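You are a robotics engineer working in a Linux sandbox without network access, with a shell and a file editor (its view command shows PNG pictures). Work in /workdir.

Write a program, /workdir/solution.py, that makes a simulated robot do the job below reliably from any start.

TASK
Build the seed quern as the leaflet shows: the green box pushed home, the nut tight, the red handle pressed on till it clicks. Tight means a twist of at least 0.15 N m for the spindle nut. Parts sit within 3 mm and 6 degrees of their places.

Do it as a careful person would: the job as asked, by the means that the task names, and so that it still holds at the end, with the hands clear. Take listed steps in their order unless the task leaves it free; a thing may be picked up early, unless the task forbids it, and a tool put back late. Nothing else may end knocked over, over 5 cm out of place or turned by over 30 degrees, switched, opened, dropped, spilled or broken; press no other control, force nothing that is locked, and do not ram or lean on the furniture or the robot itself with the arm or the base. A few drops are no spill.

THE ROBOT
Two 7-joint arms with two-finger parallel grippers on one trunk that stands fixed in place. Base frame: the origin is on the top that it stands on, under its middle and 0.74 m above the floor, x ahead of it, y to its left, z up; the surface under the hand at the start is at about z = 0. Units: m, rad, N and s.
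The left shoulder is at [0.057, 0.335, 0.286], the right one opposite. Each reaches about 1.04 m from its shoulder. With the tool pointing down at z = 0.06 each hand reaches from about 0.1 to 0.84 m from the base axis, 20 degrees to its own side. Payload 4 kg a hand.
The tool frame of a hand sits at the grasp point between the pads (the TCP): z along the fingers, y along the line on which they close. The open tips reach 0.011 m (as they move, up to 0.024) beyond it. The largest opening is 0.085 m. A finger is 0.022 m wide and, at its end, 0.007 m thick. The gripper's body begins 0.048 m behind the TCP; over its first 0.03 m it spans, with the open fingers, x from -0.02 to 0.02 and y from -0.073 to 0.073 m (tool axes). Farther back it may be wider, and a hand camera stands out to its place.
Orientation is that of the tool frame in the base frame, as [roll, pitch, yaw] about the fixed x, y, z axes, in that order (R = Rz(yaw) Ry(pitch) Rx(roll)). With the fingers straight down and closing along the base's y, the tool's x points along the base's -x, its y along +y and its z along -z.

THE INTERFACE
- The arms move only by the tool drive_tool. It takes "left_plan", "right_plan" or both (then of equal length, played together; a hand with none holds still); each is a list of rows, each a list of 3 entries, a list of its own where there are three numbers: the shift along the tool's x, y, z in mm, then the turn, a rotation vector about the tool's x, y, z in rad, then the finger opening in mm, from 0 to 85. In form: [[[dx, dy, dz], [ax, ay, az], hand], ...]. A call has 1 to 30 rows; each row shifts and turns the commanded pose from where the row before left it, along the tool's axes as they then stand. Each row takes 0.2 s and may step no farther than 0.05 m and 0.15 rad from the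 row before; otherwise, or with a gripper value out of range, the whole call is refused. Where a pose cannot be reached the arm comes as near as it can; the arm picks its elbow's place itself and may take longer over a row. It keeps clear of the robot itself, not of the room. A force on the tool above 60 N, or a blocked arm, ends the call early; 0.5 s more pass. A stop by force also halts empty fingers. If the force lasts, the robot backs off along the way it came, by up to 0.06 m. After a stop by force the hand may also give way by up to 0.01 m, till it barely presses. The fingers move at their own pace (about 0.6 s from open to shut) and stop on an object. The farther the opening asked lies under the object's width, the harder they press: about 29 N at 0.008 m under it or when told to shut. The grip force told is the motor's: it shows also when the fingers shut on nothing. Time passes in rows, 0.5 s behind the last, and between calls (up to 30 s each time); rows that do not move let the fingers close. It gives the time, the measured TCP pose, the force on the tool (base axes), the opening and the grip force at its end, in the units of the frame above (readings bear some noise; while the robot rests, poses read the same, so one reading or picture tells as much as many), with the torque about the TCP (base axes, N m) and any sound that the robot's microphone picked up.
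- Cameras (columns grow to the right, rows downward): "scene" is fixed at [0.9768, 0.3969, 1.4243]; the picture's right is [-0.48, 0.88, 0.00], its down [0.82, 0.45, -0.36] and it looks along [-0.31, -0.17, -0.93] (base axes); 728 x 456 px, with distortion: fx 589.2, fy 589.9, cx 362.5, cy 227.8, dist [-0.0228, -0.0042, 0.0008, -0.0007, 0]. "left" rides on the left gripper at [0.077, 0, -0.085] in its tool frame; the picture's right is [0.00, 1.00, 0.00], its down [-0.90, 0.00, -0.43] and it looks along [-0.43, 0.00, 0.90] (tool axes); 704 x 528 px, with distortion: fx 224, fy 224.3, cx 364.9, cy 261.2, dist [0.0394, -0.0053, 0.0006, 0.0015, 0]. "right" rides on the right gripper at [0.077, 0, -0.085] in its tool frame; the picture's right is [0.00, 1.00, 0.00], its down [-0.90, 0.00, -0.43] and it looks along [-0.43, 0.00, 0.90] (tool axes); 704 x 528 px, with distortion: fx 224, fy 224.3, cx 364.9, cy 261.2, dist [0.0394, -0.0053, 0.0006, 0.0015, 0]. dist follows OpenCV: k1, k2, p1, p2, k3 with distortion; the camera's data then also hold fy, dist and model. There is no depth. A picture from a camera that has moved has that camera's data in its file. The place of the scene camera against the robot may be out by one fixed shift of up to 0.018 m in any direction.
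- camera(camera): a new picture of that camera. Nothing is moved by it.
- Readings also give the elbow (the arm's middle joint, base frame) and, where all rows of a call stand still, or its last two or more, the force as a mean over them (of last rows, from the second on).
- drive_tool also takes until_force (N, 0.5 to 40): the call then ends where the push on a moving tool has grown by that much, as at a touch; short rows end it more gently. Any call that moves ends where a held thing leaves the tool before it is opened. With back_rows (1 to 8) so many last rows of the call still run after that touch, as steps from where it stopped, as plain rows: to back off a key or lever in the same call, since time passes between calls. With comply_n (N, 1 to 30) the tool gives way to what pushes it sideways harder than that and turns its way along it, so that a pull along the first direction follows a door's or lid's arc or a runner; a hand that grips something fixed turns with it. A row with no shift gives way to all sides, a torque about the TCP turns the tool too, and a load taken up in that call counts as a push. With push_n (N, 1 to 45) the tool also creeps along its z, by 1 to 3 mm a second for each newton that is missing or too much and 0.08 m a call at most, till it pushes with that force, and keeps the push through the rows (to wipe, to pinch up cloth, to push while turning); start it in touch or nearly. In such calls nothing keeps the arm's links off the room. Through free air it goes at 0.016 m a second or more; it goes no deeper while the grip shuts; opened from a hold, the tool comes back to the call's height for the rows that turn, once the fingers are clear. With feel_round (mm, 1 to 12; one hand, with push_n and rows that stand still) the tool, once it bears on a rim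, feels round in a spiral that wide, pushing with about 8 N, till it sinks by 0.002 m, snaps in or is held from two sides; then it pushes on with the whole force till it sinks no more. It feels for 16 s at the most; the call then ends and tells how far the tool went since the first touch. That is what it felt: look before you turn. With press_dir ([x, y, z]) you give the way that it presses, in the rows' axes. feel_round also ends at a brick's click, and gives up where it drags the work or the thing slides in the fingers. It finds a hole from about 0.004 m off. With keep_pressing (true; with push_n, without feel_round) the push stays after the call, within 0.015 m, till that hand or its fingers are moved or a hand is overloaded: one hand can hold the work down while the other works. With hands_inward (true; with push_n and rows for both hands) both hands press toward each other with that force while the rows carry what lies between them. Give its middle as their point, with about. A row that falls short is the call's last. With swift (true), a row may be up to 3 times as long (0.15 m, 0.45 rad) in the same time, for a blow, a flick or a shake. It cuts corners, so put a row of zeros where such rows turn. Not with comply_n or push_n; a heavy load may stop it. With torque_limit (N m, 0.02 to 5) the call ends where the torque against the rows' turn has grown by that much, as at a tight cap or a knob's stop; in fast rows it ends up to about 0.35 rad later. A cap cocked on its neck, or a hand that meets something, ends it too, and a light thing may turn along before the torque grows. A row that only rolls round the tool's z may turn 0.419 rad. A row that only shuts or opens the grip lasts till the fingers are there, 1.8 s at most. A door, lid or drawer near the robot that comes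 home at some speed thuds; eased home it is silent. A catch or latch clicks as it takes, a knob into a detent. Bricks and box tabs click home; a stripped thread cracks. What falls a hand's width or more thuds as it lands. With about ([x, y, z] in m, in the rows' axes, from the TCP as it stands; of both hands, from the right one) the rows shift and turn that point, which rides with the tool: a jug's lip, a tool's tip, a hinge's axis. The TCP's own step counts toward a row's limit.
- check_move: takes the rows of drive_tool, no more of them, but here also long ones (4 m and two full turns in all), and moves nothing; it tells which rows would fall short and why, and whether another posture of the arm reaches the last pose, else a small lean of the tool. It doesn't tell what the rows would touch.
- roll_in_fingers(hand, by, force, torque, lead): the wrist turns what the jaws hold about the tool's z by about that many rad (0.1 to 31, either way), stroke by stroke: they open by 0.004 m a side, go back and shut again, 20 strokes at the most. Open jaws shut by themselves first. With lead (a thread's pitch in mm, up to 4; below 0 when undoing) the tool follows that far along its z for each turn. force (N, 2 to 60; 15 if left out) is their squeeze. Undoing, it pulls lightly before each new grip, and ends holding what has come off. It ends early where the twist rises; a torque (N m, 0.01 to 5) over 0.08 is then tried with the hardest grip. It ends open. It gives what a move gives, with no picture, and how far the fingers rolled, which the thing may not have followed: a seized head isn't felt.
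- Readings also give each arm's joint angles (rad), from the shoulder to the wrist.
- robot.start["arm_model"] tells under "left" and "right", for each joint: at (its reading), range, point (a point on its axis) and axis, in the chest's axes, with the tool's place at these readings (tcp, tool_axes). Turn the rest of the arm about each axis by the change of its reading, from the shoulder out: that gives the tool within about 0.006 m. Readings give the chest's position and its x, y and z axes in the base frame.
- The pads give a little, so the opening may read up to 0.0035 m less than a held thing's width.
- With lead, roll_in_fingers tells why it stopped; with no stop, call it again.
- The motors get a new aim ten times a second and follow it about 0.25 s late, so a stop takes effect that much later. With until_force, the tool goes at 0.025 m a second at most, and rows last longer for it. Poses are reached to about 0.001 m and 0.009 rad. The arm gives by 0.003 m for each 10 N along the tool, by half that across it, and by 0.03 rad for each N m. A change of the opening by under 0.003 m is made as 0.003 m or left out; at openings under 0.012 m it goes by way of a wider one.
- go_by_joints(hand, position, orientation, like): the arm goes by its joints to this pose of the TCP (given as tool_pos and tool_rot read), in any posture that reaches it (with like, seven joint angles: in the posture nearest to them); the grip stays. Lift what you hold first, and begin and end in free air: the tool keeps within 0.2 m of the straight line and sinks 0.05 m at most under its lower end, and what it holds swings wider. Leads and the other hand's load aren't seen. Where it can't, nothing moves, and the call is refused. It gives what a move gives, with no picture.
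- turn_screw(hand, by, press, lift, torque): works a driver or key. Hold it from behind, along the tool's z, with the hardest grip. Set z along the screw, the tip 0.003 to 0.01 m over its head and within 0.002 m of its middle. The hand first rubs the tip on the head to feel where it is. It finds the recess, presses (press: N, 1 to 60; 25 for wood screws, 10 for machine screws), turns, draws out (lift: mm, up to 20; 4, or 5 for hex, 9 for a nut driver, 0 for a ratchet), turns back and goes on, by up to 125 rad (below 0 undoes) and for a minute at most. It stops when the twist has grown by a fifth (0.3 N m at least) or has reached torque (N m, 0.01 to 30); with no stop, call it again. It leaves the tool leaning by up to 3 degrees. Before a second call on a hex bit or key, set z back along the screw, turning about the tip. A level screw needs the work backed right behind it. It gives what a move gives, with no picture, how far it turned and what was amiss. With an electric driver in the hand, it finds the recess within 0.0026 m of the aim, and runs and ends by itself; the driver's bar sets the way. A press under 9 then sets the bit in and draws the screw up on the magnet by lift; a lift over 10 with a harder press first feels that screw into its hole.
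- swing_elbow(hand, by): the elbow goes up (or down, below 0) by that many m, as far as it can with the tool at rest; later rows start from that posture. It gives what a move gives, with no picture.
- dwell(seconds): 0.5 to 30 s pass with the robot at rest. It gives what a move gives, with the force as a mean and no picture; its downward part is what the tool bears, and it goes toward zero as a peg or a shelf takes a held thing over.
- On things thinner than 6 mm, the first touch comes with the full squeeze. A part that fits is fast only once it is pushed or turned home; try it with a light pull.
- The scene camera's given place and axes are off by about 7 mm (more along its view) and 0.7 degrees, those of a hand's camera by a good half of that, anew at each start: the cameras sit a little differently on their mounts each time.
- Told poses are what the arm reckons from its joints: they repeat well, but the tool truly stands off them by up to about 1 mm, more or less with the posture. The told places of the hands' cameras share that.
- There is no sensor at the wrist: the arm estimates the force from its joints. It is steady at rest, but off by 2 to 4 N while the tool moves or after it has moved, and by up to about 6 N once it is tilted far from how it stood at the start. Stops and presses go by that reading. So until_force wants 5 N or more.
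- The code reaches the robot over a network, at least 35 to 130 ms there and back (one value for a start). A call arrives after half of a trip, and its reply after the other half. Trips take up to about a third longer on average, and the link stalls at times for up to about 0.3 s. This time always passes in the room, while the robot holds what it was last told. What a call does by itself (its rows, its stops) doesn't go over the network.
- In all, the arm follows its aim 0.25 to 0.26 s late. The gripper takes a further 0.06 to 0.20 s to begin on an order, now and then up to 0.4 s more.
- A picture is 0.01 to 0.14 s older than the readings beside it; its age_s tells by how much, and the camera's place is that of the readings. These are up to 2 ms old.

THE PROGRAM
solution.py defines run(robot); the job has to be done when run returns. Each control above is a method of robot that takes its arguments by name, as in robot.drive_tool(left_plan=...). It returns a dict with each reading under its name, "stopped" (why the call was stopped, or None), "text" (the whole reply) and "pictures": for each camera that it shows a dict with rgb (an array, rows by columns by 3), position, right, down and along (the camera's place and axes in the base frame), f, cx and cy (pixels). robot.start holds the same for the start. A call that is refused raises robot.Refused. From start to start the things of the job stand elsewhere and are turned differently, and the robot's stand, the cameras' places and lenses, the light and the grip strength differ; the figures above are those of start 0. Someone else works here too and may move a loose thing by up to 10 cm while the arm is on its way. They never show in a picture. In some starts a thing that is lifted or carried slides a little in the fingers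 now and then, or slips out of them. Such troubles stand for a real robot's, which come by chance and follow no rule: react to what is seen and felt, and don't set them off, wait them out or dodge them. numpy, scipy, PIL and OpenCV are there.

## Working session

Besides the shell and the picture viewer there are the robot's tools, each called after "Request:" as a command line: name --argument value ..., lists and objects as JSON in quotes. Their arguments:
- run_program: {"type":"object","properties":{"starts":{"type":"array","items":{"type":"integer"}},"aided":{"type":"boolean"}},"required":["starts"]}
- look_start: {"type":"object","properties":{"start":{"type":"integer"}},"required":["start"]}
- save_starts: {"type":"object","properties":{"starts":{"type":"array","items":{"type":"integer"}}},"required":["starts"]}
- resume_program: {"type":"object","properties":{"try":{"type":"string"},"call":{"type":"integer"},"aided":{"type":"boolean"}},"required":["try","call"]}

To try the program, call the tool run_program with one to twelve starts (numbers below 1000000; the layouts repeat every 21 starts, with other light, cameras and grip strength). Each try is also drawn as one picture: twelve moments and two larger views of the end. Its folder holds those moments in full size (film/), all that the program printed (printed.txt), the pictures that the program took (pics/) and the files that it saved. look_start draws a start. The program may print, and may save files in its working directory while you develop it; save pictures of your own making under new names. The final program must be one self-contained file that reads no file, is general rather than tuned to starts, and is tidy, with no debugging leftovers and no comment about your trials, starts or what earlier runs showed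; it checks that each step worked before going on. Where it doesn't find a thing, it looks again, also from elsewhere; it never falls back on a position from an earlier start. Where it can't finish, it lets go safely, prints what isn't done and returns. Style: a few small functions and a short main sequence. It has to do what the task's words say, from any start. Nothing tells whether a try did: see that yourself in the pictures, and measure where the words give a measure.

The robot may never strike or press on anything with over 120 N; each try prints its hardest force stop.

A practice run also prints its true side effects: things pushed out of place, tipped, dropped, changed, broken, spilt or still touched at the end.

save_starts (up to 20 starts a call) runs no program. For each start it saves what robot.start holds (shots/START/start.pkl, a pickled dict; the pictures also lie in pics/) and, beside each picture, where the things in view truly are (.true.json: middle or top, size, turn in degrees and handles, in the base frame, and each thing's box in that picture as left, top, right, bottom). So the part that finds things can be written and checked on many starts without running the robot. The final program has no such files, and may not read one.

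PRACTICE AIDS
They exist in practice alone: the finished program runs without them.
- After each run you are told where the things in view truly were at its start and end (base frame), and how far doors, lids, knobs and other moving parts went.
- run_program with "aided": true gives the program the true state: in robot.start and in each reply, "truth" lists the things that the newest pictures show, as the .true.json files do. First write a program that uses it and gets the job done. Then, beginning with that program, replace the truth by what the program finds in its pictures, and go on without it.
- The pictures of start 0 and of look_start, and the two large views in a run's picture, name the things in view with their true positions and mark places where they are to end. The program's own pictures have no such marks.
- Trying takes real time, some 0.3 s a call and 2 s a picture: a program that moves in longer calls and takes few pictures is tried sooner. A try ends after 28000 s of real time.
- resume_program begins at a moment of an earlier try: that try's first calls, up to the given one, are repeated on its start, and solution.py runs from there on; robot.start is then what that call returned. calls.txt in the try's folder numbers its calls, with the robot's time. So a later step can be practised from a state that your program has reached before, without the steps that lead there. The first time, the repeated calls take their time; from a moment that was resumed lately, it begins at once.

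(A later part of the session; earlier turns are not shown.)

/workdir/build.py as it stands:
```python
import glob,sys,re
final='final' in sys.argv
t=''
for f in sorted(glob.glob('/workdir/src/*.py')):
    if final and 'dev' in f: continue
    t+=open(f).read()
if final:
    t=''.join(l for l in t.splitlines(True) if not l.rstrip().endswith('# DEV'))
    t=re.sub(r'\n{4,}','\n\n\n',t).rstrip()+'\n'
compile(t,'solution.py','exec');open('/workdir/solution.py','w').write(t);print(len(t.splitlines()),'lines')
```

Request:
run_program --starts '[92,81,66,68,70,72,96,80,83,65,84,77]'

```text
start 92: the program ran to its end; ended at 750 s after 313 calls; force stops 0; side effects: none; picture: runs/020_start92/film.png
truly, at the start (base frame, m): quern base middle [0.455, 0.056, 0.026], turned 89.0 degrees; pillar middle [0.611, -0.063, 0.045], turned 19.0 degrees; pillar middle [0.334, -0.021, 0.045], turned -177.0 degrees; pillar middle [0.524, -0.28, 0.045], turned -155.0 degrees; pillar middle [0.637, -0.251, 0.045], turned -129.0 degrees; meal scoop box middle [0.421, 0.216, 0.026], turned 89.0 degrees; quern deck middle [0.373, -0.169, 0.047], turned 90.0 degrees; bed stone middle [0.378, 0.364, 0.036], turned 99.0 degrees; runner stone middle [0.54, 0.334, 0.027], turned 89.0 degrees; hopper middle [0.583, 0.218, 0.031], turned 89.0 degrees; spindle nut middle [0.632, -0.356, 0.016], turned 30.0 degrees; turning handle middle [0.326, 0.275, 0.018], turned 152.0 degrees; seed quern parts board middle [0.475, 0.055, 0.011], turned 89.0 degrees; seed quern leaflet middle [0.171, -0.018, 0.133], turned 89.0 degrees
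truly, at the end (base frame, m): quern base middle [0.455, 0.056, 0.026], turned 89.0 degrees; pillar middle [0.394, -0.017, 0.056], turned 31.0 degrees; pillar middle [0.397, 0.132, 0.056], turned -159.0 degrees; pillar middle [0.513, -0.021, 0.056], turned -126.0 degrees; pillar middle [0.517, 0.13, 0.056], turned -91.0 degrees; meal scoop box middle [0.462, 0.056, 0.048], turned 89.0 degrees; quern deck middle [0.456, 0.056, 0.119], turned 89.0 degrees; bed stone middle [0.456, 0.056, 0.119], turned 50.0 degrees; runner stone middle [0.456, 0.057, 0.129], turned 89.0 degrees; hopper middle [0.456, 0.057, 0.153], turned 59.0 degrees; spindle nut middle [0.456, 0.056, 0.152], turned 158.0 degrees; turning handle middle [0.457, 0.102, 0.165], turned -105.0 degrees; sponge middle [0.315, 0.705, 0.156]; coffee bean beaker middle [0.46, 0.8, 0.18], turned -90.0 degrees; seed quern parts board middle [0.475, 0.055, 0.011], turned 89.0 degrees
The quern is built.

start 81: the program ran to its end; ended at 768 s after 329 calls; force stops 0; side effects: none; picture: runs/020_start81/film.png
truly, at the start (base frame, m): quern base middle [0.44, 0.095, 0.026], turned 90.0 degrees; pillar middle [0.601, 0.054, 0.045], turned 22.0 degrees; pillar middle [0.637, -0.1, 0.036], turned -4.0 degrees; pillar middle [0.587, 0.103, 0.045], turned -104.0 degrees; pillar middle [0.542, -0.072, 0.045], turned 125.0 degrees; meal scoop box middle [0.376, 0.246, 0.026], turned 90.0 degrees; quern deck middle [0.392, -0.242, 0.047], turned 110.0 degrees; bed stone middle [0.337, 0.403, 0.036], turned 130.0 degrees; runner stone middle [0.544, 0.432, 0.027], turned -177.0 degrees; hopper middle [0.615, 0.272, 0.031], turned -139.0 degrees; spindle nut middle [0.317, 0.135,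 0.016], turned 126.0 degrees; turning handle middle [0.617, 0.196, 0.018], turned -136.0 degrees; seed quern parts board middle [0.46, 0.095, 0.011], turned 90.0 degrees; seed quern leaflet middle [0.166, 0.015, 0.133], turned 89.0 degrees
truly, at the end (base frame, m): quern base middle [0.44, 0.095, 0.026], turned 90.0 degrees; pillar middle [0.379, 0.021, 0.056], turned 10.0 degrees; pillar middle [0.499, 0.02, 0.056], turned 22.0 degrees; pillar middle [0.381, 0.171, 0.056], turned -106.0 degrees; pillar middle [0.5, 0.171, 0.056], turned 141.0 degrees; meal scoop box middle [0.447, 0.094, 0.048], turned 90.0 degrees; quern deck middle [0.44, 0.096, 0.119], turned 89.0 degrees; bed stone middle [0.44, 0.096, 0.119], turned 72.0 degrees; runner stone middle [0.44, 0.096, 0.129], turned 89.0 degrees; hopper middle [0.441, 0.096, 0.153], turned -168.0 degrees; spindle nut middle [0.44, 0.096, 0.152], turned -148.0 degrees; turning handle middle [0.441, 0.141, 0.165], turned -107.0 degrees; seed quern parts board middle [0.46, 0.095, 0.011], turned 90.0 degrees; sponge middle [0.315, 0.755, 0.156]
The quern is built.

start 66: the program ran to its end; ended at 1061 s after 474 calls; force stops 0; side effects: none; picture: runs/020_start66/film.png
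truly, at the start (base frame, m): quern base middle [0.467, -0.028, 0.026], turned -178.0 degrees; pillar middle [0.69, -0.317, 0.036], turned 66.0 degrees; pillar middle [0.586, -0.402, 0.045], turned -45.0 degrees; pillar middle [0.707, -0.379, 0.012], turned -66.0 degrees; pillar middle [0.481, -0.416, 0.045], turned -36.0 degrees; meal scoop box middle [0.45, 0.106, 0.026], turned 90.0 degrees; quern deck middle [0.49, -0.243, 0.047], turned 94.0 degrees; bed stone middle [0.432, 0.273, 0.036], turned -91.0 degrees; runner stone middle [0.586, 0.273, 0.027], turned -86.0 degrees; hopper middle [0.688, 0.113, 0.029], turned 18.0 degrees; spindle nut middle [0.655, -0.087, 0.016], turned 100.0 degrees; turning handle middle [0.576, 0.131, 0.018], turned 130.0 degrees; seed quern parts board middle [0.508, -0.053, 0.011], turned 90.0 degrees; seed quern leaflet middle [0.187, -0.031, 0.133], turned 93.0 degrees
truly, at the end (base frame, m): quern base middle [0.467, -0.028, 0.026], turned -178.0 degrees; pillar middle [0.394, -0.09, 0.056], turned 119.0 degrees; pillar middle [0.544, -0.086, 0.056], turned -13.0 degrees; pillar middle [0.54, 0.035, 0.056], turned 131.0 degrees; pillar middle [0.39, 0.03, 0.056], turned 17.0 degrees; meal scoop box middle [0.467, -0.021, 0.048], turned -178.0 degrees; quern deck middle [0.467, -0.028, 0.119], turned -179.0 degrees; bed stone middle [0.468, -0.028, 0.119], turned -130.0 degrees; runner stone middle [0.468, -0.028, 0.129], turned -179.0 degrees; hopper middle [0.468, -0.028, 0.153], turned -11.0 degrees; spindle nut middle [0.467, -0.028, 0.152], turned -165.0 degrees; turning handle middle [0.423, -0.029, 0.165], turned -149.0 degrees; seed quern parts board middle [0.508, -0.053, 0.011], turned 90.0 degrees
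Trouble: the bed stone does not sit at its place
Trouble: the bed stone does not go onto its place
The quern is built.
445/223 TROUBLE the bed stone does not sit at its place
544/270 SLID
588/298 TROUBLE the bed stone does not go onto its place
670/341 SLID

start 68: the program ran to its end; ended at 898 s after 378 calls; force stops 0; side effects: none; picture: runs/020_start68/film.png
truly, at the start (base frame, m): quern base middle [0.487, 0.014, 0.026], turned -5.0 degrees; pillar middle [0.683, -0.217, 0.036], turned -27.0 degrees; pillar middle [0.649, -0.076, 0.045], turned -178.0 degrees; pillar middle [0.571, -0.195, 0.023], turned -95.0 degrees; pillar middle [0.664, -0.018, 0.045], turned -72.0 degrees; meal scoop box middle [0.421, 0.179, 0.026], turned -88.0 degrees; quern deck middle [0.449, -0.253, 0.047], turned -173.0 degrees; bed stone middle [0.379, 0.356, 0.036], turned 102.0 degrees; runner stone middle [0.57, 0.408, 0.027], turned -160.0 degrees; hopper middle [0.61, 0.272, 0.031], turned -25.0 degrees; spindle nut middle [0.682, 0.043, 0.014], turned 81.0 degrees; turning handle middle [0.634, 0.192, 0.018], turned 178.0 degrees; seed quern parts board middle [0.508, 0.034, 0.011], turned 89.0 degrees; seed quern leaflet middle [0.19, 0.036, 0.133], turned 87.0 degrees
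truly, at the end (base frame, m): quern base middle [0.487, 0.014, 0.026], turned -5.0 degrees; pillar middle [0.557, -0.052, 0.056], turned -1.0 degrees; pillar middle [0.418, 0.08, 0.056], turned -141.0 degrees; pillar middle [0.568, 0.067, 0.056], turned 68.0 degrees; pillar middle [0.407, -0.039, 0.056], turned -62.0 degrees; meal scoop box middle [0.486, 0.007, 0.048], turned -5.0 degrees; quern deck middle [0.488, 0.014, 0.119], turned 174.0 degrees; bed stone middle [0.488, 0.015, 0.119], turned 61.0 degrees; runner stone middle [0.488, 0.014, 0.129], turned -5.0 degrees; hopper middle [0.489, 0.014, 0.153], turned -66.0 degrees; spindle nut middle [0.488, 0.014, 0.152], turned 116.0 degrees; turning handle middle [0.533, 0.01, 0.165], turned -153.0 degrees
Trouble: the hopper is not where it was
The quern is built.
691/277 TROUBLE the hopper is not where it was

start 70: the program ran to its end; ended at 1126 s after 513 calls; force stops 0; side effects: none; picture: runs/020_start70/film.png
truly, at the start (base frame, m): quern base middle [0.452, -0.007, 0.026], turned 89.0 degrees; pillar middle [0.325, 0.033, 0.045], turned -94.0 degrees; pillar middle [0.614, 0.031, 0.045], turned 77.0 degrees; pillar middle [0.588, -0.475, 0.011], turned 170.0 degrees; pillar middle [0.636, -0.407, 0.045], turned -91.0 degrees; meal scoop box middle [0.417, 0.154, 0.026], turned 89.0 degrees; quern deck middle [0.435, -0.277, 0.047], turned 133.0 degrees; bed stone middle [0.357, 0.359, 0.036], turned 24.0 degrees; runner stone middle [0.512, 0.324, 0.027], turned 103.0 degrees; hopper middle [0.61, 0.148, 0.031], turned -156.0 degrees; spindle nut middle [0.31, -0.025, 0.016], turned -81.0 degrees; turning handle middle [0.627, -0.025, 0.018], turned -152.0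 degrees; seed quern parts board middle [0.472, -0.007, 0.011], turned 89.0 degrees; seed quern leaflet middle [0.164, 0.045, 0.133], turned 91.0 degrees
truly, at the end (base frame, m): quern base middle [0.452, -0.007, 0.026], turned 90.0 degrees; pillar middle [0.393, 0.069, 0.056], turned -74.0 degrees; pillar middle [0.391, -0.082, 0.056], turned 74.0 degrees; pillar middle [0.513, 0.067, 0.056], turned 14.0 degrees; pillar middle [0.511, -0.083, 0.056], turned -46.0 degrees; meal scoop box middle [0.459, -0.007, 0.048], turned 90.0 degrees; quern deck middle [0.452, -0.008, 0.119], turned 89.0 degrees; bed stone middle [0.452, -0.007, 0.119], turned -22.0 degrees; runner stone middle [0.452, -0.007, 0.129], turned 89.0 degrees; hopper middle [0.452, -0.007, 0.153], turned 175.0 degrees; spindle nut middle [0.452, -0.008, 0.152], turned -10.0 degrees; turning handle middle [0.452, 0.038, 0.165], turned -89.0 degrees; sponge middle [0.315, 0.655, 0.156]; coffee bean beaker middle [0.46, 0.75, 0.18], turned -90.0 degrees
Trouble: the bed stone does not sit at its place
Trouble: the runner slipped out of the fingers
Trouble: the handle has been moved
The quern is built.
443/231 TROUBLE the bed stone does not sit at its place
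572/301 TROUBLE the runner slipped out of the fingers
937/420 TROUBLE the handle has been moved

start 72: the program ran to its end; ended at 830 s after 357 calls; force stops 0; side effects: none; picture: runs/020_start72/film.png
truly, at the start (base frame, m): quern base middle [0.465, 0.034, 0.026], turned 23.0 degrees; pillar middle [0.639, -0.359, 0.045], turned 143.0 degrees; pillar middle [0.69, -0.116, 0.036], turned -13.0 degrees; pillar middle [0.569, -0.365, 0.045], turned 159.0 degrees; pillar middle [0.587, -0.228, 0.045], turned -178.0 degrees; meal scoop box middle [0.453, 0.205, 0.026], turned 90.0 degrees; quern deck middle [0.455, -0.19, 0.047], turned 90.0 degrees; bed stone middle [0.391, 0.332, 0.036], turned -94.0 degrees; runner stone middle [0.591, 0.383, 0.027], turned 95.0 degrees; hopper middle [0.615, 0.21, 0.031], turned 90.0 degrees; spindle nut middle [0.684, -0.01, 0.014], turned 163.0 degrees; turning handle middle [0.628, 0.012, 0.018], turned 41.0 degrees; seed quern parts board middle [0.51, 0.045, 0.011], turned 90.0 degrees; seed quern leaflet middle [0.189, 0.01, 0.133], turned 83.0 degrees
truly, at the end (base frame, m): quern base middle [0.465, 0.034, 0.026], turned 23.0 degrees; pillar middle [0.511, 0.119, 0.056], turned -164.0 degrees; pillar middle [0.419, -0.051, 0.056], turned 6.0 degrees; pillar middle [0.558, 0.008, 0.056], turned -168.0 degrees; pillar middle [0.373, 0.06, 0.056], turned -133.0 degrees; meal scoop box middle [0.468, 0.027, 0.048], turned 24.0 degrees; quern deck middle [0.465, 0.034, 0.119], turned -157.0 degrees; bed stone middle [0.465, 0.034, 0.119], turned -140.0 degrees; runner stone middle [0.465, 0.034, 0.129], turned 24.0 degrees; hopper middle [0.465, 0.034, 0.153], turned 67.0 degrees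; spindle nut middle [0.465, 0.034, 0.152], turned -79.0 degrees; turning handle middle [0.506, 0.052, 0.165], turned 128.0 degrees; coffee bean beaker middle [0.51, 0.8, 0.18], turned -90.0 degrees
The quern is built.

start 96: the program ran to its end; ended at 906 s after 386 calls; force stops 0; side effects: none; picture: runs/020_start96/film.png
truly, at the start (base frame, m): quern base middle [0.468, 0.052, 0.026], turned 46.0 degrees; pillar middle [0.595, -0.013, 0.045], turned -76.0 degrees; pillar middle [0.32, -0.341, 0.045], turned 81.0 degrees; pillar middle [0.284, -0.284, 0.045], turned 144.0 degrees; pillar middle [0.377, -0.123, 0.045], turned 130.0 degrees; meal scoop box middle [0.553, 0.193, 0.026], turned 46.0 degrees; quern deck middle [0.238, -0.083, 0.047], turned 41.0 degrees; bed stone middle [0.608, 0.338, 0.036], turned 62.0 degrees; runner stone middle [0.705, 0.223, 0.027], turned 44.0 degrees; hopper middle [0.798, 0.129, 0.031], turned -69.0 degrees; spindle nut middle [0.277, 0.062, 0.016], turned 41.0 degrees; turning handle middle [0.365, 0.107, 0.018], turned 36.0 degrees; seed quern leaflet middle [0.228, 0.253, 0.133], turned 48.0 degrees; seed quern parts board middle [0.482, 0.038, 0.011], turned 46.0 degrees
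truly, at the end (base frame, m): quern base middle [0.465, 0.054, 0.026], turned 45.0 degrees; pillar middle [0.37, 0.044, 0.056], turned -91.0 degrees; pillar middle [0.561, 0.064, 0.056], turned 121.0 degrees; pillar middle [0.454, -0.041, 0.056], turned 129.0 degrees; meal scoop box middle [0.471, 0.049, 0.048], turned 45.0 degrees; quern deck middle [0.466, 0.054, 0.119], turned 45.0 degrees; bed stone middle [0.467, 0.054, 0.119], turned 21.0 degrees; runner stone middle [0.466, 0.055, 0.129], turned 45.0 degrees; hopper middle [0.467, 0.055, 0.153], turned -96.0 degrees; spindle nut middle [0.466, 0.054, 0.152], turned 140.0 degrees; turning handle middle [0.498, 0.087, 0.165], turned -148.0 degrees; seed quern leaflet middle [0.228, 0.253, 0.133], turned 48.0 degrees
Trouble: the handle is not where it was
The quern is built.
269/128 TROUBLE the handle is not where it was

start 80: the program ran to its end; ended at 1267 s after 555 calls; force stops 0; side effects: none; picture: runs/020_start80/film.png
truly, at the start (base frame, m): quern base middle [0.513, 0.018, 0.026], turned -91.0 degrees; pillar middle [0.57, -0.157, 0.045], turned 142.0 degrees; pillar middle [0.592, -0.215, 0.045], turned 75.0 degrees; pillar middle [0.685, -0.024, 0.036], turned -138.0 degrees; pillar middle [0.669, -0.412, 0.011], turned 4.0 degrees; meal scoop box middle [0.45, 0.212, 0.026], turned 90.0 degrees; quern deck middle [0.45, -0.234, 0.047], turned -98.0 degrees; bed stone middle [0.393, 0.355, 0.036], turned -148.0 degrees; runner stone middle [0.577, 0.419, 0.027], turned 39.0 degrees; hopper middle [0.599, 0.205, 0.031], turned 71.0 degrees; spindle nut middle [0.672, -0.069, 0.016], turned -173.0 degrees; turning handle middle [0.364, 0.088, 0.018], turned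 169.0 degrees; seed quern leaflet middle [0.194, 0.039, 0.133], turned 86.0 degrees; seed quern parts board middle [0.508, 0.052, 0.011], turned 90.0 degrees
truly, at the end (base frame, m): quern base middle [0.513, 0.018, 0.026], turned -91.0 degrees; pillar middle [0.573, -0.058, 0.056], turned 155.0 degrees; pillar middle [0.455, 0.094, 0.056], turned 106.0 degrees; pillar middle [0.453, -0.056, 0.056], turned -131.0 degrees; pillar middle [0.575, 0.092, 0.056], turned -132.0 degrees; meal scoop box middle [0.506, 0.018, 0.048], turned -91.0 degrees; quern deck middle [0.514, 0.018, 0.119], turned -91.0 degrees; bed stone middle [0.514, 0.019, 0.119], turned 176.0 degrees; runner stone middle [0.514, 0.018, 0.129], turned -91.0 degrees; hopper middle [0.515, 0.019, 0.153], turned 43.0 degrees; spindle nut middle [0.514, 0.018, 0.152], turned -77.0 degrees; turning handle middle [0.514, -0.027, 0.165], turned 119.0 degrees; sponge middle [0.365, 0.705, 0.156]; coffee bean beaker middle [0.51, 0.8, 0.18], turned -90.0 degrees; seed quern parts board middle [0.508, 0.052, 0.011], turned 90.0 degrees
Trouble: the bed stone slipped out of the fingers
Trouble: the handle slipped out of the fingers
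Trouble: the handle slipped out of the fingers
Trouble: the handle does not go onto its place
The quern is built.
178/70 SLID
308/154 SLID
411/206 TROUBLE the bed stone slipped out of the fingers
831/351 TROUBLE the handle slipped out of the fingers
950/404 TROUBLE the handle slipped out of the fingers
1157/500 TROUBLE the handle does not go onto its place

start 83: the program ran to its end; ended at 828 s after 358 calls; force stops 0; side effects: none; picture: runs/020_start83/film.png
truly, at the start (base frame, m): quern base middle [0.477, 0.035, 0.026], turned 92.0 degrees; pillar middle [0.608, -0.045, 0.02], turned -147.0 degrees; pillar middle [0.674, -0.312, 0.045], turned -31.0 degrees; pillar middle [0.569, -0.269, 0.02], turned -91.0 degrees; pillar middle [0.558, -0.359, 0.045], turned 12.0 degrees; meal scoop box middle [0.453, 0.205, 0.026], turned 90.0 degrees; quern deck middle [0.423, -0.273, 0.047], turned -173.0 degrees; bed stone middle [0.366, 0.377, 0.036], turned -7.0 degrees; runner stone middle [0.53, 0.38, 0.027], turned 31.0 degrees; hopper middle [0.629, 0.208, 0.031], turned 56.0 degrees; spindle nut middle [0.351, -0.019, 0.016], turned -94.0 degrees; turning handle middle [0.601, -0.144, 0.018], turned -179.0 degrees; seed quern parts board middle [0.51, 0.045, 0.011], turned 90.0 degrees; seed quern leaflet middle [0.195, 0.034, 0.133], turned 89.0 degrees
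truly, at the end (base frame, m): quern base middle [0.477, 0.036, 0.026], turned 92.0 degrees; pillar middle [0.42, -0.041, 0.056], turned -142.0 degrees; pillar middle [0.539, -0.037, 0.056], turned 3.0 degrees; pillar middle [0.415, 0.108, 0.056], turned -10.0 degrees; pillar middle [0.535, 0.113, 0.056], turned 58.0 degrees; meal scoop box middle [0.484, 0.036, 0.048], turned 92.0 degrees; quern deck middle [0.477, 0.036, 0.119], turned -88.0 degrees; bed stone middle [0.477, 0.037, 0.119], turned -53.0 degrees; runner stone middle [0.478, 0.037, 0.129], turned 92.0 degrees; hopper middle [0.478, 0.037, 0.153], turned 23.0 degrees; spindle nut middle [0.477, 0.036, 0.152], turned -24.0 degrees; turning handle middle [0.476, 0.082, 0.165], turned -149.0 degrees; sponge middle [0.365, 0.705, 0.156]; coffee bean beaker middle [0.51, 0.8, 0.18], turned -90.0 degrees
The quern is built.

start 65: the program ran to its end; ended at 812 s after 351 calls; force stops 0; side effects: none; picture: runs/020_start65/film.png
truly, at the start (base frame, m): quern base middle [0.49, 0.014, 0.026], turned 90.0 degrees; pillar middle [0.475, -0.348, 0.045], turned 20.0 degrees; pillar middle [0.378, -0.092, 0.045], turned -127.0 degrees; pillar middle [0.614, -0.398, 0.045], turned 3.0 degrees; pillar middle [0.536, -0.36, 0.045], turned -177.0 degrees; meal scoop box middle [0.435, 0.199, 0.026], turned -133.0 degrees; quern deck middle [0.457, -0.221, 0.047], turned 90.0 degrees; bed stone middle [0.417, 0.359, 0.036], turned 165.0 degrees; runner stone middle [0.563, 0.389, 0.027], turned 93.0 degrees; hopper middle [0.614, 0.18, 0.031], turned 90.0 degrees; spindle nut middle [0.685, -0.141, 0.014], turned -180.0 degrees; turning handle middle [0.381, -0.042, 0.018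], turned 96.0 degrees; seed quern leaflet middle [0.194, 0.028, 0.133], turned 93.0 degrees; seed quern parts board middle [0.51, 0.014, 0.011], turned 90.0 degrees
truly, at the end (base frame, m): quern base middle [0.49, 0.014, 0.026], turned 91.0 degrees; pillar middle [0.43, 0.089, 0.056], turned 75.0 degrees; pillar middle [0.431, -0.061, 0.056], turned -127.0 degrees; pillar middle [0.549, 0.09, 0.056], turned 51.0 degrees; pillar middle [0.55, -0.059, 0.056], turned -132.0 degrees; meal scoop box middle [0.497, 0.014, 0.048], turned 91.0 degrees; quern deck middle [0.49, 0.015, 0.119], turned 90.0 degrees; bed stone middle [0.49, 0.015, 0.119], turned 124.0 degrees; runner stone middle [0.49, 0.015, 0.129], turned 90.0 degrees; hopper middle [0.491, 0.015, 0.153], turned 73.0 degrees; spindle nut middle [0.49, 0.015, 0.152], turned -80.0 degrees; turning handle middle [0.49, 0.06, 0.165], turned -119.0 degrees; sponge middle [0.365, 0.655, 0.156]
The quern is built.
337/170 SLID

start 84: the program ran to its end; ended at 775 s after 332 calls; force stops 0; side effects: none; picture: runs/020_start84/film.png
truly, at the start (base frame, m): quern base middle [0.483, 0.117, 0.026], turned 89.0 degrees; pillar middle [0.579, -0.281, 0.045], turned -55.0 degrees; pillar middle [0.495, -0.262, 0.045], turned 1.0 degrees; pillar middle [0.679, -0.066, 0.045], turned -71.0 degrees; pillar middle [0.644, -0.28, 0.045], turned 98.0 degrees; meal scoop box middle [0.47, 0.266, 0.026], turned 89.0 degrees; quern deck middle [0.482, -0.125, 0.047], turned 156.0 degrees; bed stone middle [0.376, 0.472, 0.036], turned -136.0 degrees; runner stone middle [0.562, 0.447, 0.027], turned 105.0 degrees; hopper middle [0.634, 0.275, 0.031], turned -32.0 degrees; spindle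 nut middle [0.649, 0.016, 0.016], turned 32.0 degrees; turning handle middle [0.37, 0.143, 0.018], turned 63.0 degrees; seed quern parts board middle [0.517, 0.114, 0.011], turned 89.0 degrees; seed quern leaflet middle [0.188, 0.022, 0.133], turned 93.0 degrees
truly, at the end (base frame, m): quern base middle [0.483, 0.117, 0.026], turned 89.0 degrees; pillar middle [0.424, 0.193, 0.056], turned 4.0 degrees; pillar middle [0.541, 0.04, 0.056], turned 35.0 degrees; pillar middle [0.421, 0.043, 0.056], turned -56.0 degrees; pillar middle [0.544, 0.19, 0.056], turned 137.0 degrees; meal scoop box middle [0.49, 0.117, 0.048], turned 89.0 degrees; quern deck middle [0.483, 0.117, 0.119], turned 88.0 degrees; bed stone middle [0.483, 0.118, 0.119], turned 162.0 degrees; runner stone middle [0.483, 0.118, 0.129], turned 89.0 degrees; hopper middle [0.483, 0.119, 0.153], turned -53.0 degrees; spindle nut middle [0.483, 0.117, 0.152], turned 142.0 degrees; turning handle middle [0.484, 0.163, 0.165], turned -138.0 degrees; seed quern parts board middle [0.517, 0.114, 0.011], turned 89.0 degrees; sponge middle [0.365, 0.755, 0.156]
The quern is built.

start 77: the program ran to its end; ended at 854 s after 370 calls; force stops 0; side effects: none; picture: runs/020_start77/film.png
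truly, at the start (base frame, m): quern base middle [0.486, 0.047, 0.026], turned 90.0 degrees; pillar middle [0.547, -0.172, 0.045], turned -67.0 degrees; pillar middle [0.381, -0.088, 0.045], turned 8.0 degrees; pillar middle [0.44, -0.147, 0.045], turned 137.0 degrees; pillar middle [0.657, -0.249, 0.045], turned -176.0 degrees; meal scoop box middle [0.45, 0.207, 0.026], turned 90.0 degrees; quern deck middle [0.491, -0.293, 0.047], turned 7.0 degrees; bed stone middle [0.404, 0.391, 0.036], turned -133.0 degrees; runner stone middle [0.567, 0.327, 0.027], turned 90.0 degrees; hopper middle [0.69, 0.228, 0.028], turned -25.0 degrees; spindle nut middle [0.671, 0.139, 0.016], turned 108.0 degrees; turning handle middle [0.652, 0.37, 0.018], turned 64.0 degrees; seed quern parts board middle [0.506, 0.047, 0.011], turned 90.0 degrees; seed quern leaflet middle [0.181, -0.02, 0.133], turned 93.0 degrees
truly, at the end (base frame, m): quern base middle [0.486, 0.047, 0.026], turned 90.0 degrees; pillar middle [0.427, 0.123, 0.056], turned -106.0 degrees; pillar middle [0.426, -0.028, 0.056], turned 7.0 degrees; pillar middle [0.546, -0.028, 0.056], turned 144.0 degrees; pillar middle [0.546, 0.121, 0.056], turned -144.0 degrees; meal scoop box middle [0.493, 0.047, 0.048], turned 90.0 degrees; quern deck middle [0.486, 0.048, 0.119], turned 89.0 degrees; bed stone middle [0.486, 0.048, 0.119], turned -179.0 degrees; runner stone middle [0.487, 0.048, 0.129], turned 90.0 degrees; hopper middle [0.487, 0.048, 0.153], turned -45.0 degrees; spindle nut middle [0.486, 0.048, 0.152], turned 174.0 degrees; turning handle middle [0.487, 0.093, 0.165], turned -150.0 degrees; sponge middle [0.365, 0.705, 0.156]; coffee bean beaker middle [0.51, 0.8, 0.18], turned -90.0 degrees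; seed quern parts board middle [0.506, 0.047, 0.011], turned 90.0 degrees
Trouble: the pillar slipped out of the fingers
The quern is built.
187/85 TROUBLE the pillar slipped out of the fingers
```

```bash
cd /workdir && cp -r src src_v020 && python3 build.py final && cp solution.py final_v020.py; sh_() { echo "== $1"; awk -F/ -v a=$2 -v b=$3 '{split($2,c," "); if (c[1]>=a && c[1]<=b) print}' runs/020_start$1/log.txt | grep -v "STEP\|grasp \|short.*force on" | cut -c1-215; }; sh_ 66 208 298; sh_ 70 214 262
```

```text
1706 lines
== 66
424/209 take right 0.64 [-0.1,-0.1,0.1]
429/213 held bed stone 0.72 [0.72,0.59,0.45,0.17,0.14,0.72,0.72,0.35,0.72,0.71] [0.09,-0.06,-0.1] free [0.16,-0.17,-0.29] [-0.4,0.1,-0.2] gap 25.9
432/215 held bed stone 0.71 [0.71,0.59,0.46,0.19,0.14,0.49,0.71,0.18,0.71,0.7] [0.05,-0.0,-0.07] free [0.09,-0.12,-0.17] [-0.4,0.2,-0.3] gap 25.9
432/215 quern 0.77 [-0.2,1.5,0.2] 0.04
435/218 held bed stone 0.69 [0.69,0.55,0.44,0.2,0.11,0.48,0.43,0.35,0.69,0.68] [0.03,-0.0,-0.04] free [0.05,-0.12,-0.1] [-0.5,0.1,-0.3] gap 25.9
435/218 quern 0.8 [0.1,-0.0,-0.0] 0.01
437/219 above [-0.4,-0.1,66.9] tilt 0.23
443/220 lowered [-0.5,-0.5,0.4] [1.8, -0.6, -3.2]
445/223 quern 0.43 [1.7,-2.0,0.7] 0.55
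445/223 confirm bed stone 0.22 [0.6,0.0,-0.3] [-0.0,-0.0,0.0]
445/223 TROUBLE the bed stone does not sit at its place
494/246 found quern 0.48 [-0.6,0.5,0.0] -0.9 1
511/253 spotted 0.65 <bed stone [472.9, -28.6, 99.1] yaw 0.3 tilt 0.0>
522/257 examined [0.59,0.55] <bed stone [472.4, -28.7, 98.4] yaw -3.4 tilt 0.0> moved [-0.4,-0.1,-0.7]
534/262 examined [0.55,0.65] <bed stone [472.4, -29.8, 99.6] yaw -3.7 tilt 0.0> moved [-0.6,-0.3,-0.0]
537/264 take left 0.55 [-0.0,-0.4,-0.3]
542/268 held bed stone 0.54 [0.64,0.64,0.58,0.24,0.21,0.64,0.5,0.25,0.63,0.61] [-0.11,0.89,0.02] free [0.1,0.75,-0.13] [-0.3,-3.1,-1.1] gap 25.9
544/270 held bed stone 0.49 [0.62,0.62,0.52,0.19,0.25,0.62,0.45,0.06,0.63,0.59] [-0.09,0.14,0.03] free [-0.02,-0.32,0.31] [-0.8,-2.5,0.0] gap 25.9
544/270 SLID
544/270 quern 0.58 [1.5,-1.3,-0.3] 0.93
547/273 held bed stone 0.62 [0.62,0.56,0.55,0.21,0.17,0.62,0.43,0.32,0.64,0.63] [-0.02,0.0,-0.01] free [0.05,-0.19,-0.12] [-0.7,-0.2,0.6] gap 25.9
547/273 quern 0.67 [-0.4,-1.8,1.7] 1.16
549/274 above [0.1,-0.3,66.9] tilt 0.23
552/275 lowered [0.4,-0.3,30.8] [3.4, -1.7, -4.2]
556/278 held bed stone 0.58 [0.59,0.51,0.52,0.17,0.18,0.59,0.59,0.05,0.6,0.6] [-0.03,-0.11,0.06] free [0.04,-0.21,-0.08] [-0.6,-1.1,1.2] gap 25.9
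556/278 quern 0.66 [-0.9,-0.4,1.6] 0.15
559/281 held bed stone 0.61 [0.62,0.55,0.55,0.23,0.14,0.62,0.36,0.28,0.62,0.62] [-0.03,0.04,0.03] free [0.07,-0.1,-0.14] [-0.6,-0.9,1.2] gap 25.9
559/281 quern 0.68 [0.3,-0.1,-0.7] -0.33
561/282 above [0.2,0.1,67.2] tilt 0.12
564/283 lowered [-0.2,0.8,32.5] [1.2, 0.7, -4.7]
568/286 held bed stone 0.59 [0.59,0.52,0.51,0.22,0.17,0.59,0.59,0.09,0.6,0.59] [-0.0,-0.06,0.01] free [0.07,-0.15,-0.15] [-0.6,-0.7,1.2] gap 25.9
568/286 quern 0.65 [-0.7,0.5,1.1] 0.28
571/289 held bed stone 0.62 [0.62,0.56,0.55,0.22,0.17,0.62,0.37,0.29,0.63,0.62] [-0.02,0.01,0.0] free [0.13,-0.12,-0.21] [-0.6,-0.6,1.2] gap 25.9
571/289 quern 0.67 [0.1,-0.3,-1.0] -0.19
573/290 above [-0.2,0.3,66.3] tilt 0.18
576/291 lowered [-0.5,1.0,36.3] [1.6, -0.7, -2.8]
578/292 park bed stone <bed stone [478.6, -233.1, 9.0] yaw -32.1 tilt 0.0>
582/294 held bed stone 0.72 [0.72,0.66,0.64,0.19,0.31,0.72,0.72,0.4,0.72,0.72] [0.1,-0.09,-0.05] free [0.2,-0.1,-0.34] [0.1,0.4,0.3] gap 25.9
584/295 above [-0.4,-1.4,9.2] tilt 0.35
586/296 lowered [-0.5,-0.0,-0.0] [1.3, -1.5, -1.9]
588/298 TROUBLE the bed stone does not go onto its place
== 70
417/215 examined [0.76,0.67] <bed stone [356.6, 359.2, 9.6] yaw -2.7 tilt 0.0> moved [0.5,-0.5,0.3]
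420/217 take left 0.63 [-0.1,-0.2,-0.0]
425/221 held bed stone 0.71 [0.71,0.71,0.48,0.19,0.18,0.71,0.71,0.55,0.71,0.71] [0.01,-0.53,-0.02] free [0.02,-0.54,-0.03] [-0.0,0.1,0.0] gap 25.6
430/223 held bed stone 0.57 [0.57,0.49,0.5,0.17,0.13,0.57,0.57,0.13,0.58,0.57] [0.01,-0.02,-0.03] free [0.08,-0.14,-0.14] [-0.5,-0.1,-0.0] gap 25.6
430/223 quern 0.77 [-0.1,1.1,-0.1] -0.15
433/226 held bed stone 0.64 [0.64,0.54,0.53,0.19,0.16,0.64,0.64,0.31,0.66,0.64] [0.03,-0.0,-0.02] free [0.09,-0.14,-0.1] [-0.5,0.0,-0.1] gap 25.6
433/226 quern 0.78 [0.0,-0.0,-0.0] -0.01
435/227 above [0.3,0.1,67.1] tilt 0.1
440/228 lowered [0.6,0.4,0.7] [1.0, -1.6, -2.1]
443/231 quern 0.55 [-0.3,-2.5,0.5] -0.9
443/231 confirm bed stone 0.49 [-1.4,-1.4,2.2] [0.0,0.0,0.0]
443/231 TROUBLE the bed stone does not sit at its place
490/254 found quern 0.52 [-0.2,0.1,-0.0] 0.5 1
506/261 spotted 0.65 <bed stone [451.7, -9.7, 99.5] yaw 2.4 tilt 0.0>
```

```bash
cd /workdir && sh_() { echo "== $1"; awk -F/ -v a=$2 -v b=$3 '{split($2,c," "); if (c[1]>=a && c[1]<=b) print}' runs/020_start$1/log.txt | grep -v "STEP\|short.*force on" | cut -c1-215; }; grep -E " quern " runs/020_start96/log.txt | awk '{split($4,a,/[][,]/); if (a[2]^2+a[3]^2>2.5) print}'; sh_ 96 122 175; sh_ 80 470 500
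```

```text
420/199 quern 0.68 [1.1,-1.2,0.6] 0.29
484/237 quern 0.63 [-3.7,3.4,-0.5] -0.49
== 96
253/123 quern 0.7 [-0.1,0.0,-0.0] 0.01
253/123 confirm pillar 0.61 [-0.2,-0.4,-0.0] [-0.0,-0.0,0.0]
253/123 grasp left <tool [365.0, 107.0, 29.0] yaw 121 lean 0> width 68 opening 76 cost 12.2
269/128 examined [0.03,0.06] <handle [341.5, 91.7, 16.3] yaw -146.2 tilt 91.7> moved [5.6,2.8,-3.1]
269/128 TROUBLE the handle is not where it was
319/151 found quern 0.64 [-0.8,0.9,0.0] -0.2 1
338/158 bore [0.0,-0.22]
338/158 spotted 0.49 <handle [367.2, 136.3, 16.8] yaw 6.4 tilt 89.0>
351/162 examined [0.44,0.48] <handle [367.1, 136.1, 17.1] yaw -104.4 tilt 90.5> moved [0.0,-0.5,-0.5]
361/166 bore [0.04,-0.21]
361/166 grasp left <tool [387.0, 150.0, 37.0] yaw -148 lean 0> width 18 opening 32 cost 2.6
368/170 examined [0.45,0.47] <handle [367.2, 136.0, 17.4] yaw -118.5 tilt 90.5> moved [1.0,-1.3,-1.7]
377/174 bore [0.01,-0.22]
377/174 grasp left <tool [388.0, 148.0, 37.0] yaw -148 lean 0> width 18 opening 32 cost 3.0
== 80
1105/472 held handle 0.38 [0.38,0.36,0.24,0.26,0.14,0.34,0.31,0.16,0.39,0.35] [0.02,0.53,0.02] free [0.07,0.33,1.29] [-0.8,-0.2,0.0] gap 17.2
1105/472 quern 0.81 [0.4,0.8,0.2] 0.04
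1108/475 held handle 0.41 [0.4,0.41,0.35,0.29,0.09,0.41,0.35,0.36,0.4,0.41] [0.03,0.09,0.02] free [0.18,0.3,1.25] [0.8,-0.0,-0.0] gap 17.2
1108/475 quern 0.8 [-0.1,-0.1,0.2] 0.04
1108/475 pin 0.36 1.5 0.1
1111/476 above [0.4,0.7,48.7] tilt 0.13
1115/477 short left None [0.2,0.2,-5.5] [0.2,0.3,0.2] [0.401, 0.778, -0.56, 1.126, 0.394, 1.335, -0.112]
1115/477 lowered [0.5,-0.4,4.5] [0.5, -2.3, 5.3]
1119/480 held handle 0.4 [0.37,0.37,0.24,0.26,0.12,0.34,0.28,0.21,0.39,0.37] [0.01,0.44,0.01] free [0.28,0.19,1.32] [-0.8,1.1,-0.0] gap 17.2
1119/480 quern 0.81 [-0.0,0.5,-0.1] 0.01
1123/483 held handle 0.42 [0.43,0.43,0.33,0.33,0.16,0.42,0.32,0.39,0.42,0.42] [0.03,0.1,0.02] free [-0.39,0.1,2.61] [-0.0,1.5,0.0] gap 17.2
1123/483 quern 0.8 [-0.1,-0.2,-0.0] 0.01
1123/483 pin 0.35 0.0 0.1
1126/484 above [0.1,0.4,48.7] tilt 0.08
1130/485 short left None [0.6,-0.0,-5.1] [0.0,0.3,0.1] [0.4, 0.778, -0.564, 1.126, 0.394, 1.335, -0.11]
1130/485 lowered [0.8,-0.7,4.1] [0.3, -1.4, 7.7]
1134/488 held handle 0.4 [0.4,0.41,0.28,0.29,0.14,0.32,0.28,0.22,0.42,0.38] [0.02,0.33,0.01] free [0.49,0.15,1.45] [-0.8,2.2,-0.0] gap 17.5
1134/488 quern 0.81 [-0.1,0.3,-0.1] 0.03
1137/491 held handle 0.42 [0.46,0.45,0.34,0.42,0.16,0.32,0.3,0.4,0.46,0.43] [0.03,0.11,0.02] free [0.64,0.09,1.43] [-0.1,2.0,0.2] gap 17.5
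1137/491 quern 0.8 [0.0,-0.2,0.2] 0.01
1137/491 pin 0.4 1.5 0.1
1140/492 above [0.1,0.3,48.3] tilt 0.19
1144/493 lowered [0.0,-0.7,3.8] [1.2, -0.8, 7.6]
1147/494 park handle <handle [478.8, -168.2, 9.0] yaw -59.6 tilt 0.0>
1150/496 held handle 0.43 [0.47,0.49,0.27,0.35,0.16,0.35,0.47,0.35,0.48,0.46] [0.0,-0.55,0.0] free [-0.2,-0.55,3.56] [0.0,2.3,-0.1] gap 17.2
1152/497 above [0.4,0.6,8.0] tilt 0.08
1154/498 lowered [1.4,-1.6,5.5] [0.3, -2.2, 0.3]
1157/500 TROUBLE the handle does not go onto its place
```

```bash
cd /workdir && ls && wc -l src/*.py
```

```text
ba.py
build.py
collect.py
dry.py
dryall.sh
ed.py
final_v020.py
geo.py
he0.pkl
he1.pkl
he2.pkl
lay.py
main.py
mem.py
mkworld.py
off.py
off_old.py
pics
ref.pkl
runs
sheet.py
shots
shp.py
solution.py
src
src_v016
src_v018
src_v020
start0
t1.py
t10.py
t11.py
t12.py
t13.py
t14.py
t15.py
t16.py
t17.py
t18.py
t19.py
t2.py
t20.py
t20old.py
t21.py
t22.py
t23.py
t3.py
t4.py
t5.py
t6.py
t7.py
t8.py
t9.py
v
world.pkl
xlib.py
   84 src/00_head.py
  139 src/10_shapes.py
   80 src/15_things.py
  176 src/20_view.py
  239 src/30_find.py
  148 src/50_arm.py
  307 src/60_bench.py
  313 src/70_grasp.py
  269 src/80_job.py
   53 src/90_dev.py
 1808 total
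```

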